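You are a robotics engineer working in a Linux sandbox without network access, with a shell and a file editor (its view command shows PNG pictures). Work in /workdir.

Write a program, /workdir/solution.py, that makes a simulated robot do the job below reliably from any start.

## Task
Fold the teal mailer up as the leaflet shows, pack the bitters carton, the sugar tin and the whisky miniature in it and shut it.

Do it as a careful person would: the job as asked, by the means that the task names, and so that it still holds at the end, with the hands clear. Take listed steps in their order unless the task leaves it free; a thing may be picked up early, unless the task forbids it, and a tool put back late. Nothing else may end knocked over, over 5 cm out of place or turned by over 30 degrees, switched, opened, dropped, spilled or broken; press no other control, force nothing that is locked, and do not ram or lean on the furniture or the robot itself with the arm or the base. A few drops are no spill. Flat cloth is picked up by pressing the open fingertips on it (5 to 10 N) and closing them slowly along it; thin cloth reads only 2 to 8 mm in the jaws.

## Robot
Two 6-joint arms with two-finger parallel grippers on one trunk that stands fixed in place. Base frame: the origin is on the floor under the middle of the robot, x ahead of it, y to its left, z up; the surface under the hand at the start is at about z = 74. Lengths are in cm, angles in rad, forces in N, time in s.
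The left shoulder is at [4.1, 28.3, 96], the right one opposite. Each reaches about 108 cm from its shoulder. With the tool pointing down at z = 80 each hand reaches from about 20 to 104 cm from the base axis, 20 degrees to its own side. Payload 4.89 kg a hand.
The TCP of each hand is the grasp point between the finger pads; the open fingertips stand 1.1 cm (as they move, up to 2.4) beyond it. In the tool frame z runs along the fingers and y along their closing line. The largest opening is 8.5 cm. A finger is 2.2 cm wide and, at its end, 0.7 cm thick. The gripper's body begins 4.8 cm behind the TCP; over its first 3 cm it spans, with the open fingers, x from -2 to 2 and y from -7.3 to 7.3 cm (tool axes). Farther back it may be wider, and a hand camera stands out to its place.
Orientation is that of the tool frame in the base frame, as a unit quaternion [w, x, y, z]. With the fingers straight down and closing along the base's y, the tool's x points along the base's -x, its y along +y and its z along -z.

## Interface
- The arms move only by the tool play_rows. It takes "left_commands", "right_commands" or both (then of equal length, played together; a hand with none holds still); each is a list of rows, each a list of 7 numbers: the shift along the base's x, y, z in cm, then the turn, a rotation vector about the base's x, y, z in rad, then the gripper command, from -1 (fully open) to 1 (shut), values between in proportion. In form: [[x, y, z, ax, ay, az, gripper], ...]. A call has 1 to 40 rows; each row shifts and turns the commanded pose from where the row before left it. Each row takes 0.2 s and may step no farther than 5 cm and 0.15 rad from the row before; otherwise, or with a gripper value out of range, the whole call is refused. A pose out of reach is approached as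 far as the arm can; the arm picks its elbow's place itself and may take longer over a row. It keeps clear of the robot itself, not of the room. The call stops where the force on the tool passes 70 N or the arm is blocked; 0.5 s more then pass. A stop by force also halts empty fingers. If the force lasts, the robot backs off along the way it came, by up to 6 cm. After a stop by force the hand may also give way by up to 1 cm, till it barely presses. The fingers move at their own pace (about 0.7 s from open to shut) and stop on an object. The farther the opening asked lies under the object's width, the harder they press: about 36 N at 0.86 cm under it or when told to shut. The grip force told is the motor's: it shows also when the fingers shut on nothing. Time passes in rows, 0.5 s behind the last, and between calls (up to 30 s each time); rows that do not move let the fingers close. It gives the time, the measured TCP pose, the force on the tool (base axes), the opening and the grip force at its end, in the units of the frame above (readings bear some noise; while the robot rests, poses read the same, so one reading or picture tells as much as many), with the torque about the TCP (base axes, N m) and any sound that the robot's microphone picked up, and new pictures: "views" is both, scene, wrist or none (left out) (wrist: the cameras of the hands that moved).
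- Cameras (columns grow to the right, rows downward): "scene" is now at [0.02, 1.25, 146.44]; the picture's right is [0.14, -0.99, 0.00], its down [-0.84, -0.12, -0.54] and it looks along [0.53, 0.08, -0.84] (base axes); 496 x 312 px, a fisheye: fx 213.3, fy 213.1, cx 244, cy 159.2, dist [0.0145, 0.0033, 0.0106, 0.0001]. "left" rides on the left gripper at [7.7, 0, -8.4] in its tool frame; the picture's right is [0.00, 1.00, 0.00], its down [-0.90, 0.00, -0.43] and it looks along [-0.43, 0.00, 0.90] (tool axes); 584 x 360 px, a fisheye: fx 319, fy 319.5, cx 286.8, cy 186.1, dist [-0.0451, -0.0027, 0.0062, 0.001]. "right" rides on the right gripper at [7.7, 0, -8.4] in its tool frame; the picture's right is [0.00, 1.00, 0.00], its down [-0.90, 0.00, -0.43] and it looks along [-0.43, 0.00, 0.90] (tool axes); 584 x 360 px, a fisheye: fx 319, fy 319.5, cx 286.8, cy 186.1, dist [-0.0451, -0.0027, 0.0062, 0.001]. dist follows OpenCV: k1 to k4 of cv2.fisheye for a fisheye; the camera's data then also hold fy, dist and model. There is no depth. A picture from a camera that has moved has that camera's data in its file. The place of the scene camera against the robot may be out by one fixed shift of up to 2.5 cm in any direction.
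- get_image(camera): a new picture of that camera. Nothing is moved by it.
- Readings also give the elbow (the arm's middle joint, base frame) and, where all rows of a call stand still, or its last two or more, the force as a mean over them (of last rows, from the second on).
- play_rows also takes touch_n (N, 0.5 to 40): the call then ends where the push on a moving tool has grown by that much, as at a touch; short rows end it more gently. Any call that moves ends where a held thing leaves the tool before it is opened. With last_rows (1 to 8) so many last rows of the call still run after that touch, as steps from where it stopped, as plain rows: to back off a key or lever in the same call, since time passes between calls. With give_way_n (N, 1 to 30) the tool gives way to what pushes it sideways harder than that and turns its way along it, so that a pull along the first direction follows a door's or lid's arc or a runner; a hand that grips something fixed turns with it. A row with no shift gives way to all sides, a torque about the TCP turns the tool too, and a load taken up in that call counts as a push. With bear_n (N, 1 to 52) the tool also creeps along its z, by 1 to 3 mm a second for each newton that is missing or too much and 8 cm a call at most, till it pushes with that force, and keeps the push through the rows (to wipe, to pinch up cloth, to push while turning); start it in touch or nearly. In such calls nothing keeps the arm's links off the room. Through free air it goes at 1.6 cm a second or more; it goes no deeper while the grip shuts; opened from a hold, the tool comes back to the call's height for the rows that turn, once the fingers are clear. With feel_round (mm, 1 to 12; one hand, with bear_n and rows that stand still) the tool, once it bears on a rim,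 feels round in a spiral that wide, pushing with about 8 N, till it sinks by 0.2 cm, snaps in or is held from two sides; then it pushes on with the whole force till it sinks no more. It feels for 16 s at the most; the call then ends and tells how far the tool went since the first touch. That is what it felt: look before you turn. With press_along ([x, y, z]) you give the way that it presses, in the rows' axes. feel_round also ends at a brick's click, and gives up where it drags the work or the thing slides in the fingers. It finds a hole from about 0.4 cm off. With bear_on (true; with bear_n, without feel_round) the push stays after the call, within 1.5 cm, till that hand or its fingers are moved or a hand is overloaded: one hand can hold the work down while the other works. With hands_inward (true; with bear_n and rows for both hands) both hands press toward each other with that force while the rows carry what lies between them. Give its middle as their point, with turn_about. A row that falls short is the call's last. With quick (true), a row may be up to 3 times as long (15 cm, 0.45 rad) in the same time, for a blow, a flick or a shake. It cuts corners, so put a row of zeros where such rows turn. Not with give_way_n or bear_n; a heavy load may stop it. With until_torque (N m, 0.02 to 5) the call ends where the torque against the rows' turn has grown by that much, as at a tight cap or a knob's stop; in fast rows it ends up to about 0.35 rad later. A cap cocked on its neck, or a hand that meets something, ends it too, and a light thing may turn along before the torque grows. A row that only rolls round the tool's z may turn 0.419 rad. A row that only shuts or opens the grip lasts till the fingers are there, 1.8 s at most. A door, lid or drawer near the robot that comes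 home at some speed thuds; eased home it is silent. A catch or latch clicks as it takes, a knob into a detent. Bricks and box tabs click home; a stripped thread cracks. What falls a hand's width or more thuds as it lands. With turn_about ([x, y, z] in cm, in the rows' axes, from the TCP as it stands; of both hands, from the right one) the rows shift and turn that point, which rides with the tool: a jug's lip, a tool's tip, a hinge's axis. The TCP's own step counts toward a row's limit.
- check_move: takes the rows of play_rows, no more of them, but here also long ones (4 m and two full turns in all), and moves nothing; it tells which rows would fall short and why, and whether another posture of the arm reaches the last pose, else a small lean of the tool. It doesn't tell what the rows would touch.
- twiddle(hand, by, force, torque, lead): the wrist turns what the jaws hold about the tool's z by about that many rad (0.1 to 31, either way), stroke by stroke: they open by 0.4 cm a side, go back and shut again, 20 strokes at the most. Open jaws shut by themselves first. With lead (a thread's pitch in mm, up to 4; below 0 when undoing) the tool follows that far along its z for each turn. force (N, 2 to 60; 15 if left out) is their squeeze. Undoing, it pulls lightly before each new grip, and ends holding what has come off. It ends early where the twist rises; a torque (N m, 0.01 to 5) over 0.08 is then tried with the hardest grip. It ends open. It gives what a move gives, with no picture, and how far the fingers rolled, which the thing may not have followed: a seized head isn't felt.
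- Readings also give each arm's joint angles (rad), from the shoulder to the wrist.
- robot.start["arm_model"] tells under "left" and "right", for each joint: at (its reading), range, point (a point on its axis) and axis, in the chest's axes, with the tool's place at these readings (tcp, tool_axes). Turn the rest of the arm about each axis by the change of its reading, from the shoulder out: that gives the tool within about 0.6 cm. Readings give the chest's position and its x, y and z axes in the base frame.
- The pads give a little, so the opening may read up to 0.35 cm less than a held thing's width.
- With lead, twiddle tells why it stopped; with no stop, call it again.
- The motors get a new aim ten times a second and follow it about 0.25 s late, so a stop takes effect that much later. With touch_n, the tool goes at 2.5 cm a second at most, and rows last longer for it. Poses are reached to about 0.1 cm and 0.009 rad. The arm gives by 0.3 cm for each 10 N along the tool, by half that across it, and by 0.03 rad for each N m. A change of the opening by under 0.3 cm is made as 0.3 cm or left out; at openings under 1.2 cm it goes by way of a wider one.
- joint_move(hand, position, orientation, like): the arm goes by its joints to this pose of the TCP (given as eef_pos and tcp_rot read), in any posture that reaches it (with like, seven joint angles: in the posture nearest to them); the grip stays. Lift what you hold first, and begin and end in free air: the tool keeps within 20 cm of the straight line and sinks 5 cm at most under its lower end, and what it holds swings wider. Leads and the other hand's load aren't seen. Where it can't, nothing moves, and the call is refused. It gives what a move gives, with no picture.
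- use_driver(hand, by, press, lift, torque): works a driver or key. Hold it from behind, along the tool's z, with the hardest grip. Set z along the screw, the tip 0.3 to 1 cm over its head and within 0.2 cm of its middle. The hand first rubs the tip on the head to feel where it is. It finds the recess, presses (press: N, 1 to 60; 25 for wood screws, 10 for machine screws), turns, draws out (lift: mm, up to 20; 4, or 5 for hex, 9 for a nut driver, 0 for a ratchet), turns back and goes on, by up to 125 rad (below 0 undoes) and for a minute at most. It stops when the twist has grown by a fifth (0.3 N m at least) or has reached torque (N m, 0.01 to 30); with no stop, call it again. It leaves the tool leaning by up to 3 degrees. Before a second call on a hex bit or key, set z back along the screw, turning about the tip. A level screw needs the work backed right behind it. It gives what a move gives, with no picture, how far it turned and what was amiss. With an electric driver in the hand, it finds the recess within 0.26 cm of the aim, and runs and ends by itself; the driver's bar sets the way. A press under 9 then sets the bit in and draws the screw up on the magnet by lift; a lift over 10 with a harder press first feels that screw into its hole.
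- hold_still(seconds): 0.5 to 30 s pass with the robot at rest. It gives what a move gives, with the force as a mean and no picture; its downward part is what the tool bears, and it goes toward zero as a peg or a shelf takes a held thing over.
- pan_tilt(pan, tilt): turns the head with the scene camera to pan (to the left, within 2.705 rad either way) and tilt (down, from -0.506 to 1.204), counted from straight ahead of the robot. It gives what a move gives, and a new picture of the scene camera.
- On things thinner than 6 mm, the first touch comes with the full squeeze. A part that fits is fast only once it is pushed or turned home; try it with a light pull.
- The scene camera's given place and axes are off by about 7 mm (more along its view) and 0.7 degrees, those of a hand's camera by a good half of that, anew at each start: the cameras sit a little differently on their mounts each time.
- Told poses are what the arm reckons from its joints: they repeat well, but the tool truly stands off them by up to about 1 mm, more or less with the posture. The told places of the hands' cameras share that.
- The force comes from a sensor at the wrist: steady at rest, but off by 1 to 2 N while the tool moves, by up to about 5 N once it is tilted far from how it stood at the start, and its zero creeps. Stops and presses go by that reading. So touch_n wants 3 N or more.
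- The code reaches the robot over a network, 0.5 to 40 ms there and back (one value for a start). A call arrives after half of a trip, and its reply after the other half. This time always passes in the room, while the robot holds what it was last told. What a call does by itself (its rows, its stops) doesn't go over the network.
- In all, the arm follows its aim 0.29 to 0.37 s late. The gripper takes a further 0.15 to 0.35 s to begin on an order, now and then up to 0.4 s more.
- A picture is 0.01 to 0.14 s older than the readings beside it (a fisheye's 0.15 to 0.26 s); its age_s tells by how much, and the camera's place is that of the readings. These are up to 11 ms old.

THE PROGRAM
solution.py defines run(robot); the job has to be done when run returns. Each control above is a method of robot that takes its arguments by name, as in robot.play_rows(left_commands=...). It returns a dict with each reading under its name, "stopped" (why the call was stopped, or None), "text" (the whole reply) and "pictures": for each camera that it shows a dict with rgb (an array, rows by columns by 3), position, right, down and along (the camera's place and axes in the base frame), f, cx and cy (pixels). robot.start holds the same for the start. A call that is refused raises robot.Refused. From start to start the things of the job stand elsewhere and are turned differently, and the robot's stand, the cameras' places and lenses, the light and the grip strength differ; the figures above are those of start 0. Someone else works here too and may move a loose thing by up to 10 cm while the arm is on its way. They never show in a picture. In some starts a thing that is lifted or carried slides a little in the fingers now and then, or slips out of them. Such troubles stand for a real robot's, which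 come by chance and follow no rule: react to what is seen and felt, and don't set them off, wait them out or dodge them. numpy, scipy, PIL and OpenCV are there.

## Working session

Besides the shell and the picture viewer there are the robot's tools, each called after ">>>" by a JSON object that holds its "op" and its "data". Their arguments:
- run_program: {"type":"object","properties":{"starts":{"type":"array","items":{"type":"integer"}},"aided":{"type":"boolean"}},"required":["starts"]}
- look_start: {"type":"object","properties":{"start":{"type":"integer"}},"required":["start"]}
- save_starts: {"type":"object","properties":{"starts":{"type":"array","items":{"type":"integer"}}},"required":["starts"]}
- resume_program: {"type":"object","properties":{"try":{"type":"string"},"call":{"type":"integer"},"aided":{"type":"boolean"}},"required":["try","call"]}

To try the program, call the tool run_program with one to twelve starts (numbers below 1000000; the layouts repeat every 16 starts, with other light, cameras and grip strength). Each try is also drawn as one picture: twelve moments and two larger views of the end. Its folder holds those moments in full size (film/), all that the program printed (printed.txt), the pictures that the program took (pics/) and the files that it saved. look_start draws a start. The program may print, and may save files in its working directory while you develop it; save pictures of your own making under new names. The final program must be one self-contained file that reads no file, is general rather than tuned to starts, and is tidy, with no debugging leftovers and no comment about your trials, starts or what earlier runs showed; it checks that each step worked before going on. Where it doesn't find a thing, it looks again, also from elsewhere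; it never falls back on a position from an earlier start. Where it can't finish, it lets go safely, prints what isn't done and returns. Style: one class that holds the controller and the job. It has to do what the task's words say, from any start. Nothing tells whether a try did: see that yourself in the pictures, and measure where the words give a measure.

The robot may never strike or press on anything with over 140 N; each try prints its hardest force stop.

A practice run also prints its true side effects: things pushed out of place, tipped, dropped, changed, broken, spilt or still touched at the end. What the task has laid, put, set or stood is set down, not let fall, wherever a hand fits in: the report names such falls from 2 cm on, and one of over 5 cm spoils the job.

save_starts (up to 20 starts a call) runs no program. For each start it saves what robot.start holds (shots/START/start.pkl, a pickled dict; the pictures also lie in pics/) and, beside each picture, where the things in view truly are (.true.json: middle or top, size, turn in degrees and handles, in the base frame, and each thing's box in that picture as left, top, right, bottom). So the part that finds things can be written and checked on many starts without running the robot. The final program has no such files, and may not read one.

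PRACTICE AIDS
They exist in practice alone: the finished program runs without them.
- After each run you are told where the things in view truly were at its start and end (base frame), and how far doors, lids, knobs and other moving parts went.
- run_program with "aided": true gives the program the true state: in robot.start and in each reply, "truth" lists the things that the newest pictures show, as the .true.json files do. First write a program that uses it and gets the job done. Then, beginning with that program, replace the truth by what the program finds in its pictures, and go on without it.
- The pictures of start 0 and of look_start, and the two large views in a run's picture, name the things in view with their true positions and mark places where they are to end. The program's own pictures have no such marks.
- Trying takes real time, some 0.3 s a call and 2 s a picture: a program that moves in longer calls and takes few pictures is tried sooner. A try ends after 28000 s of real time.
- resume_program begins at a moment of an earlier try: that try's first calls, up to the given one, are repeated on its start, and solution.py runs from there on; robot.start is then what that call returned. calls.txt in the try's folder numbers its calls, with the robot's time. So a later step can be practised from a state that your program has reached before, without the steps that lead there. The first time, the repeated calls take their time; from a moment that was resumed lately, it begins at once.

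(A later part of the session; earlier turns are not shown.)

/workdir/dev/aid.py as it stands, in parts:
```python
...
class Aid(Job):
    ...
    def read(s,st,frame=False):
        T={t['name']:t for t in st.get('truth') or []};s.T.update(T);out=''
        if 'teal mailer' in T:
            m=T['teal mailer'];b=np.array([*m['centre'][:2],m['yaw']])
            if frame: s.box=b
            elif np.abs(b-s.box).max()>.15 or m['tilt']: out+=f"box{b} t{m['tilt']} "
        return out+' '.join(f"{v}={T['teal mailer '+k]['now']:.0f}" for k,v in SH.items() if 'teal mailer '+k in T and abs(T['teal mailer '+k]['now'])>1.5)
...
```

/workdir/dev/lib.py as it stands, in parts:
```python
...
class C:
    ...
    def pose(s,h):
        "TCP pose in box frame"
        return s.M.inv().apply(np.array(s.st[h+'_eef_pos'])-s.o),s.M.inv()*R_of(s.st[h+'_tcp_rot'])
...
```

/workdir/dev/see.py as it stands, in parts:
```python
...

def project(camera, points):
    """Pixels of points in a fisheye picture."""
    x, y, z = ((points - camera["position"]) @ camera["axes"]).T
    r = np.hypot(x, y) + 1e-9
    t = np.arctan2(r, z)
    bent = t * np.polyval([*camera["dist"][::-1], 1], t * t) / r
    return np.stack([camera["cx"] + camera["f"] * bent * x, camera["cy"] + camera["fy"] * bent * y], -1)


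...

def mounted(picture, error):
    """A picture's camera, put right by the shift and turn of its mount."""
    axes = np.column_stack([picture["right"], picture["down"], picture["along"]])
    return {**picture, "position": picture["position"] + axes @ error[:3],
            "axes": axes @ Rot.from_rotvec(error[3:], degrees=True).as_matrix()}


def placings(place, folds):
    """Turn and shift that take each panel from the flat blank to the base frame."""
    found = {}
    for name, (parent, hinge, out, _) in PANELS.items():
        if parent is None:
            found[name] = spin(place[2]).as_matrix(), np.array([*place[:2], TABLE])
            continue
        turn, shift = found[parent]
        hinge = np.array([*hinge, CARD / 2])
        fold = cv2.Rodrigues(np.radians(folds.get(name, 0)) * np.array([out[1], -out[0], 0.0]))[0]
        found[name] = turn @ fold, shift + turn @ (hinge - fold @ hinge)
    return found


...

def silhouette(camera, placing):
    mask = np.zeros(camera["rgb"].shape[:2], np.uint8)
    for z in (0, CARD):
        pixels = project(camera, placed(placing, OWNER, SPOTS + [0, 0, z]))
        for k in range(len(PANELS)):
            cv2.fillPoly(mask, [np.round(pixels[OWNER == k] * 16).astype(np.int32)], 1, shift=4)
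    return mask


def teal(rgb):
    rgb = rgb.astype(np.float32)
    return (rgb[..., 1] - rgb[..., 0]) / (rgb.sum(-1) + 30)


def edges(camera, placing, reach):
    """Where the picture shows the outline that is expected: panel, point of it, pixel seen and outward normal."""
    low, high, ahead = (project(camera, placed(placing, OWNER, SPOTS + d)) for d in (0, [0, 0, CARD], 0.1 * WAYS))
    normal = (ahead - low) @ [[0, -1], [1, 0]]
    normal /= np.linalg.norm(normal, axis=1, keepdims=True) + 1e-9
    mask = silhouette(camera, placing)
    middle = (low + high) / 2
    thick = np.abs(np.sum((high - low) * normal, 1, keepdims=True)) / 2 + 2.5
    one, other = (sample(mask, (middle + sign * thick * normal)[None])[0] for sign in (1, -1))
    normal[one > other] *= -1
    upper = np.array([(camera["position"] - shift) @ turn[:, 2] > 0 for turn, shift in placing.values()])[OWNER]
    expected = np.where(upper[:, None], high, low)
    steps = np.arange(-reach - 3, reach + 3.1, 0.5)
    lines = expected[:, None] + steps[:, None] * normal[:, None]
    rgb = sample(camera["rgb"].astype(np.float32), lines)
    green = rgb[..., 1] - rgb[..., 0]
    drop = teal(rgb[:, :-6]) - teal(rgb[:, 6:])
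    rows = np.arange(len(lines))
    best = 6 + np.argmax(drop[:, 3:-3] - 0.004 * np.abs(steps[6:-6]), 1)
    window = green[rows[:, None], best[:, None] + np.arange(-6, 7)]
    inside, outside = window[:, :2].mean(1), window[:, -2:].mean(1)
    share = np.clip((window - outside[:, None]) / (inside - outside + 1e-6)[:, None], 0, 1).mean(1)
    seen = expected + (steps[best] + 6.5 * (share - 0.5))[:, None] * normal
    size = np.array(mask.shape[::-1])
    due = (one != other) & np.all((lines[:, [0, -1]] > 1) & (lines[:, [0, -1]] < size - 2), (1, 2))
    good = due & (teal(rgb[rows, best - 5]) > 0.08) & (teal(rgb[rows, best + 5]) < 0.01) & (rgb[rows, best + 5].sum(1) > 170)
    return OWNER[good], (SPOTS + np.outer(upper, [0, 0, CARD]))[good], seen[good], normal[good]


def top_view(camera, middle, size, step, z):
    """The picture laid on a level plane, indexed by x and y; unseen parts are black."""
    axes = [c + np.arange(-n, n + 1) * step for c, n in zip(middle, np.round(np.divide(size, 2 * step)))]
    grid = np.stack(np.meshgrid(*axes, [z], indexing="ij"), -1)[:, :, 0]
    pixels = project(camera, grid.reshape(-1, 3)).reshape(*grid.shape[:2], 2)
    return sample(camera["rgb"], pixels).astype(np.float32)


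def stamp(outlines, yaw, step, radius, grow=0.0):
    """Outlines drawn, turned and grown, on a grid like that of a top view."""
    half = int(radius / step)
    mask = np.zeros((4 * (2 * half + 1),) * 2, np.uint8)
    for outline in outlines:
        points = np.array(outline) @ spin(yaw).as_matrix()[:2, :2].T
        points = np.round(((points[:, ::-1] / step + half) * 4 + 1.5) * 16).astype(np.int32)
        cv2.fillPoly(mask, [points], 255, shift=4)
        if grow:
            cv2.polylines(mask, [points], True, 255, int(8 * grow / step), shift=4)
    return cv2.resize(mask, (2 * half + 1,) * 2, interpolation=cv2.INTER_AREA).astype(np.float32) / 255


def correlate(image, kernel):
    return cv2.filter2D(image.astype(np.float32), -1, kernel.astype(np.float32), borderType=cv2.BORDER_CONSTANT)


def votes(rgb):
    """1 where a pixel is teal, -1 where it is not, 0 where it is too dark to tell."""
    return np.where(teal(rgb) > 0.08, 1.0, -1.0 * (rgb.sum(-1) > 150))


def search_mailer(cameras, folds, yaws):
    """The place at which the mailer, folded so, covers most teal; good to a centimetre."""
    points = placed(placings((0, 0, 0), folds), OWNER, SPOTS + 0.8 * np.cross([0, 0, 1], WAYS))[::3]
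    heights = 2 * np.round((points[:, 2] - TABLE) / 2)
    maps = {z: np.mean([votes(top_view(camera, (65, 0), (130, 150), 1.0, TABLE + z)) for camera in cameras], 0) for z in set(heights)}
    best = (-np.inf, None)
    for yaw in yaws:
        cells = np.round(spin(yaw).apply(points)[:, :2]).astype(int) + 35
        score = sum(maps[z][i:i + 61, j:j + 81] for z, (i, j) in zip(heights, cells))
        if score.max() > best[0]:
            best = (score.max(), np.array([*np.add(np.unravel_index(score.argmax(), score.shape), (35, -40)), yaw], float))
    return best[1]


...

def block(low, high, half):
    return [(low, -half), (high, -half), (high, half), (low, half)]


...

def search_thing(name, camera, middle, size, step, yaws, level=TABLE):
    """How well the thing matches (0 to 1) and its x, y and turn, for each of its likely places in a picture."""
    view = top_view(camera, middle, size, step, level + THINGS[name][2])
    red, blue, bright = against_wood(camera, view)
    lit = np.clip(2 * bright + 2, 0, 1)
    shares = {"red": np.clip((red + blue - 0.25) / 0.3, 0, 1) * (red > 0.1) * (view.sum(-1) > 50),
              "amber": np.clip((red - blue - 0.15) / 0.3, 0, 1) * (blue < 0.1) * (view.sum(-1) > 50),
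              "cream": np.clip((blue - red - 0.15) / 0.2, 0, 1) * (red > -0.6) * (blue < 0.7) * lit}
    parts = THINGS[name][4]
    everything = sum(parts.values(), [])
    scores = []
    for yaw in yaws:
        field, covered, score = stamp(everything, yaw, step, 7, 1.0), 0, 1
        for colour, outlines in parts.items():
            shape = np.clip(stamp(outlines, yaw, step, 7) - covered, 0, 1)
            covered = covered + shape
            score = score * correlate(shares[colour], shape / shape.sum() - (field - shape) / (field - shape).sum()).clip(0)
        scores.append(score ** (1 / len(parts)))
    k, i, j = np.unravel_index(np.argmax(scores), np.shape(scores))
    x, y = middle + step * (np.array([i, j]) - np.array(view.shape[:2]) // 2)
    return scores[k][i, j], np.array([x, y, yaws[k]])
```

```bash
cd /workdir; cp dev/job.py dev/job_v1.py; python3 - <<'E'
see=open('dev/see.py').read()
old=open('dev/job_v1.py').read()
def part(s,a,b): return s[s.index(a):s.index(b)] if b else s[s.index(a):]
head='''"""Fold the teal mailer, pack three things in it and shut it.

Lengths are in cm and angles in degrees. In the mailer's frame X runs to its right and Y toward its lid,
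from the middle of its base, and Z up from the table. A place is [x, y, turn] on the table. A hand's pose is
[fingertip x, y, z, lean toward x, lean toward y, roll, opening], in the base frame.
"""
import cv2
import numpy as np
from scipy.optimize import least_squares
from scipy.spatial.transform import Rotation as Rot

LEFT, RIGHT = -1, 1
HAND = {LEFT: "left", RIGHT: "right"}
DOWN = Rot.from_matrix(np.diag([-1.0, 1.0, -1.0]))
OPEN = 8.5
TABLE = 74.0
CARD = 0.28
SQUARE = -90.0  # the mailer's turn when its front faces the robot
GRASP = 0.5  # height of the fingertips over the underside of a held thing
MOUNT_DOUBT = {"left": [0.4] * 6, "right": [0.4] * 6, "scene": [2, 2, 2, 0.7, 0.7, 0.7]}


def mirrored(half):
    return half + [(-x, y) for x, y in reversed(half)]


def block(low, high, half):
    return mirrored([(half, low), (half, high)])


def bar(low, high, half):
    return [(y, x) for x, y in block(low, high, half)]


# The flat blank: panel -> its parent, a point of its hinge, the way out from there, its outline.
PANELS = {
    "base": (None, (0, 0), (0, 0), block(-5.66, 5.66, 9.33)),
    "front": ("base", (0, -5.66), (0, -1), mirrored([(0.4, -11.1), (0.9, -11.5), (1.1, -12.03), (8.98, -12.03), (8.98, -5.66)])),
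    "back": ("base", (0, 5.66), (0, 1), block(5.66, 12.13, 8.98)),
    "lid": ("back", (0, 12.13), (0, 1), block(12.13, 23.1, 8.2)),
    "flap": ("lid", (0, 23.1), (0, 1), mirrored([(7.65, 23.1), (7.65, 27), (7.0, 28.3), (5.6, 28.87)])),
}
RIGHT_PANELS = {
    "front ear": ("front", [(8.98, -5.96), (8.98, -11.88), (11.75, -11.66), (14.1, -10.35), (14.1, -5.96)]),
    "back ear": ("back", [(8.98, 5.96), (14.1, 5.96), (14.1, 10.35), (11.75, 11.66), (8.98, 11.88)]),
    "wing": ("lid", [(8.2, 12.4), (10.4, 13.1), (12.2, 14.8), (13.7, 17), (13.7, 20.4), (8.2, 22.4)]),
    "outer": ("base", [(9.33, -5.66), (15.83, -5.66), (15.83, 5.66), (9.33, 5.66)]),
    "top": ("outer", [(15.83, -5.33), (16.5, -5.33), (16.5, 5.33), (15.83, 5.33)]),
    "inner": ("top", [(16.5, -5.33), (22.65, -5.03), (22.65, 5.03), (16.5, 5.33)]),
}
PANELS.update({
    (name, side): (parent if parent in PANELS else (parent, side), (side * outline[0][0], 0), (side, 0),
                   [(side * x, y) for x, y in outline][::side])
    for side in HAND for name, (parent, outline) in RIGHT_PANELS.items()})

# Thing -> length, width, height, the turn after which it looks the same, its coloured parts from the top one down.
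TIN, CARTON, MINIATURE = "sugar tin", "bitters carton", "whisky miniature"
THINGS = {
    MINIATURE: (9.6, 4.4, 2.1, 360, {"cream": [bar(-3.7, 1.55, 1.5)], "amber": [bar(-4.7, 2.4, 2.1), bar(2.4, 4.8, 0.7)]}),
    CARTON: (8.5, 3.4, 1.8, 180, {"red": [bar(-4.25, 4.25, 1.7)]}),
    TIN: (5.2, 5.2, 1.8, 1, {"cream": [[(2.5 * np.cos(a), 2.5 * np.sin(a)) for a in np.arange(24) * np.pi / 12]]}),
}


# ---------------------------------------------------------------------- geometry
def spin(degrees):
    return Rot.from_euler("z", degrees, degrees=True)


def turned(points, degrees):
    return np.asarray(points, float) @ spin(degrees).as_matrix()[:2, :2].T


def wrap(degrees, whole=360):
    return (degrees + whole / 2) % whole - whole / 2


def tip_reach(opening):
    """How far the fingertips stand beyond the TCP."""
    return np.sqrt(5.75 ** 2 - (opening / 2 - 0.57) ** 2) - 3.32


def attitude(pose):
    return Rot.from_rotvec([-pose[4], pose[3], 0], degrees=True) * spin(pose[5]) * DOWN


def tcp_of(pose):
    return pose[:3] - attitude(pose).apply([0, 0, tip_reach(pose[6])])


'''
geo=part(see,'def placings','def silhouette')
vis='''# ------------------------------------------------------------------------ vision
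'''+part(see,'def project','def mounted')+'''def mounted(picture, error):
    """A picture's camera, put right by the shift and turn that its mount is off by."""
    axes = np.column_stack([picture["right"], picture["down"], picture["along"]])
    return {**picture, "eye": picture["position"] + axes @ error[:3], "axes": axes @ cv2.Rodrigues(np.radians(error[3:]))[0]}


'''+part(see,'def top_view','def correlate')+part(see,'def teal','def edges')+part(see,'def votes','def search_mailer')+part(see,'def silhouette','def teal')+part(see,'def edges','def top_view')+part(see,'def search_mailer','def block')+part(see,'def search_thing',None)
vis=vis.replace('camera["position"]','camera["eye"]').replace("points = np.array(outline) @ spin(yaw).as_matrix()[:2, :2].T\n        points = np.round(((points[:, ::-1]","points = np.round(((turned(outline, yaw)[:, ::-1]")
open('dev/base.py','w').write(head+geo+vis)
E
sed -n '/^def placings/,$p' dev/base.py | grep -n "^def \|^[A-Z]" | tr '\n' ' '
```

```text
1:def placings(place, folds): 15:def rim(outline, gap=0.5): 25:RIMS = {name: rim(panel[3]) for name, panel in PANELS.items()} 26:OWNER = np.concatenate([[k] * len(points) for k, (points, _) in enumerate(RIMS.values())]) 27:SPOTS, WAYS = (np.concatenate(part) for part in zip(*RIMS.values())) 30:def placed(placing, owner, points): 36:def project(camera, points): 45:def sample(image, pixels): 50:def mounted(picture, error): 56:def top_view(camera, middle, size, step, z): 64:def stamp(outlines, yaw, step, radius, grow=0.0): 76:def teal(rgb): 81:def votes(rgb): 86:def silhouette(camera, placing): 95:def edges(camera, placing, reach): 124:def search_mailer(cameras, folds, yaws): 138:def tones(rgb): 144:def against_wood(camera, view): 151:def table_edge(cameras): 164:def search_thing(name, camera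, middle, size, step, yaws, level=TABLE): 
```

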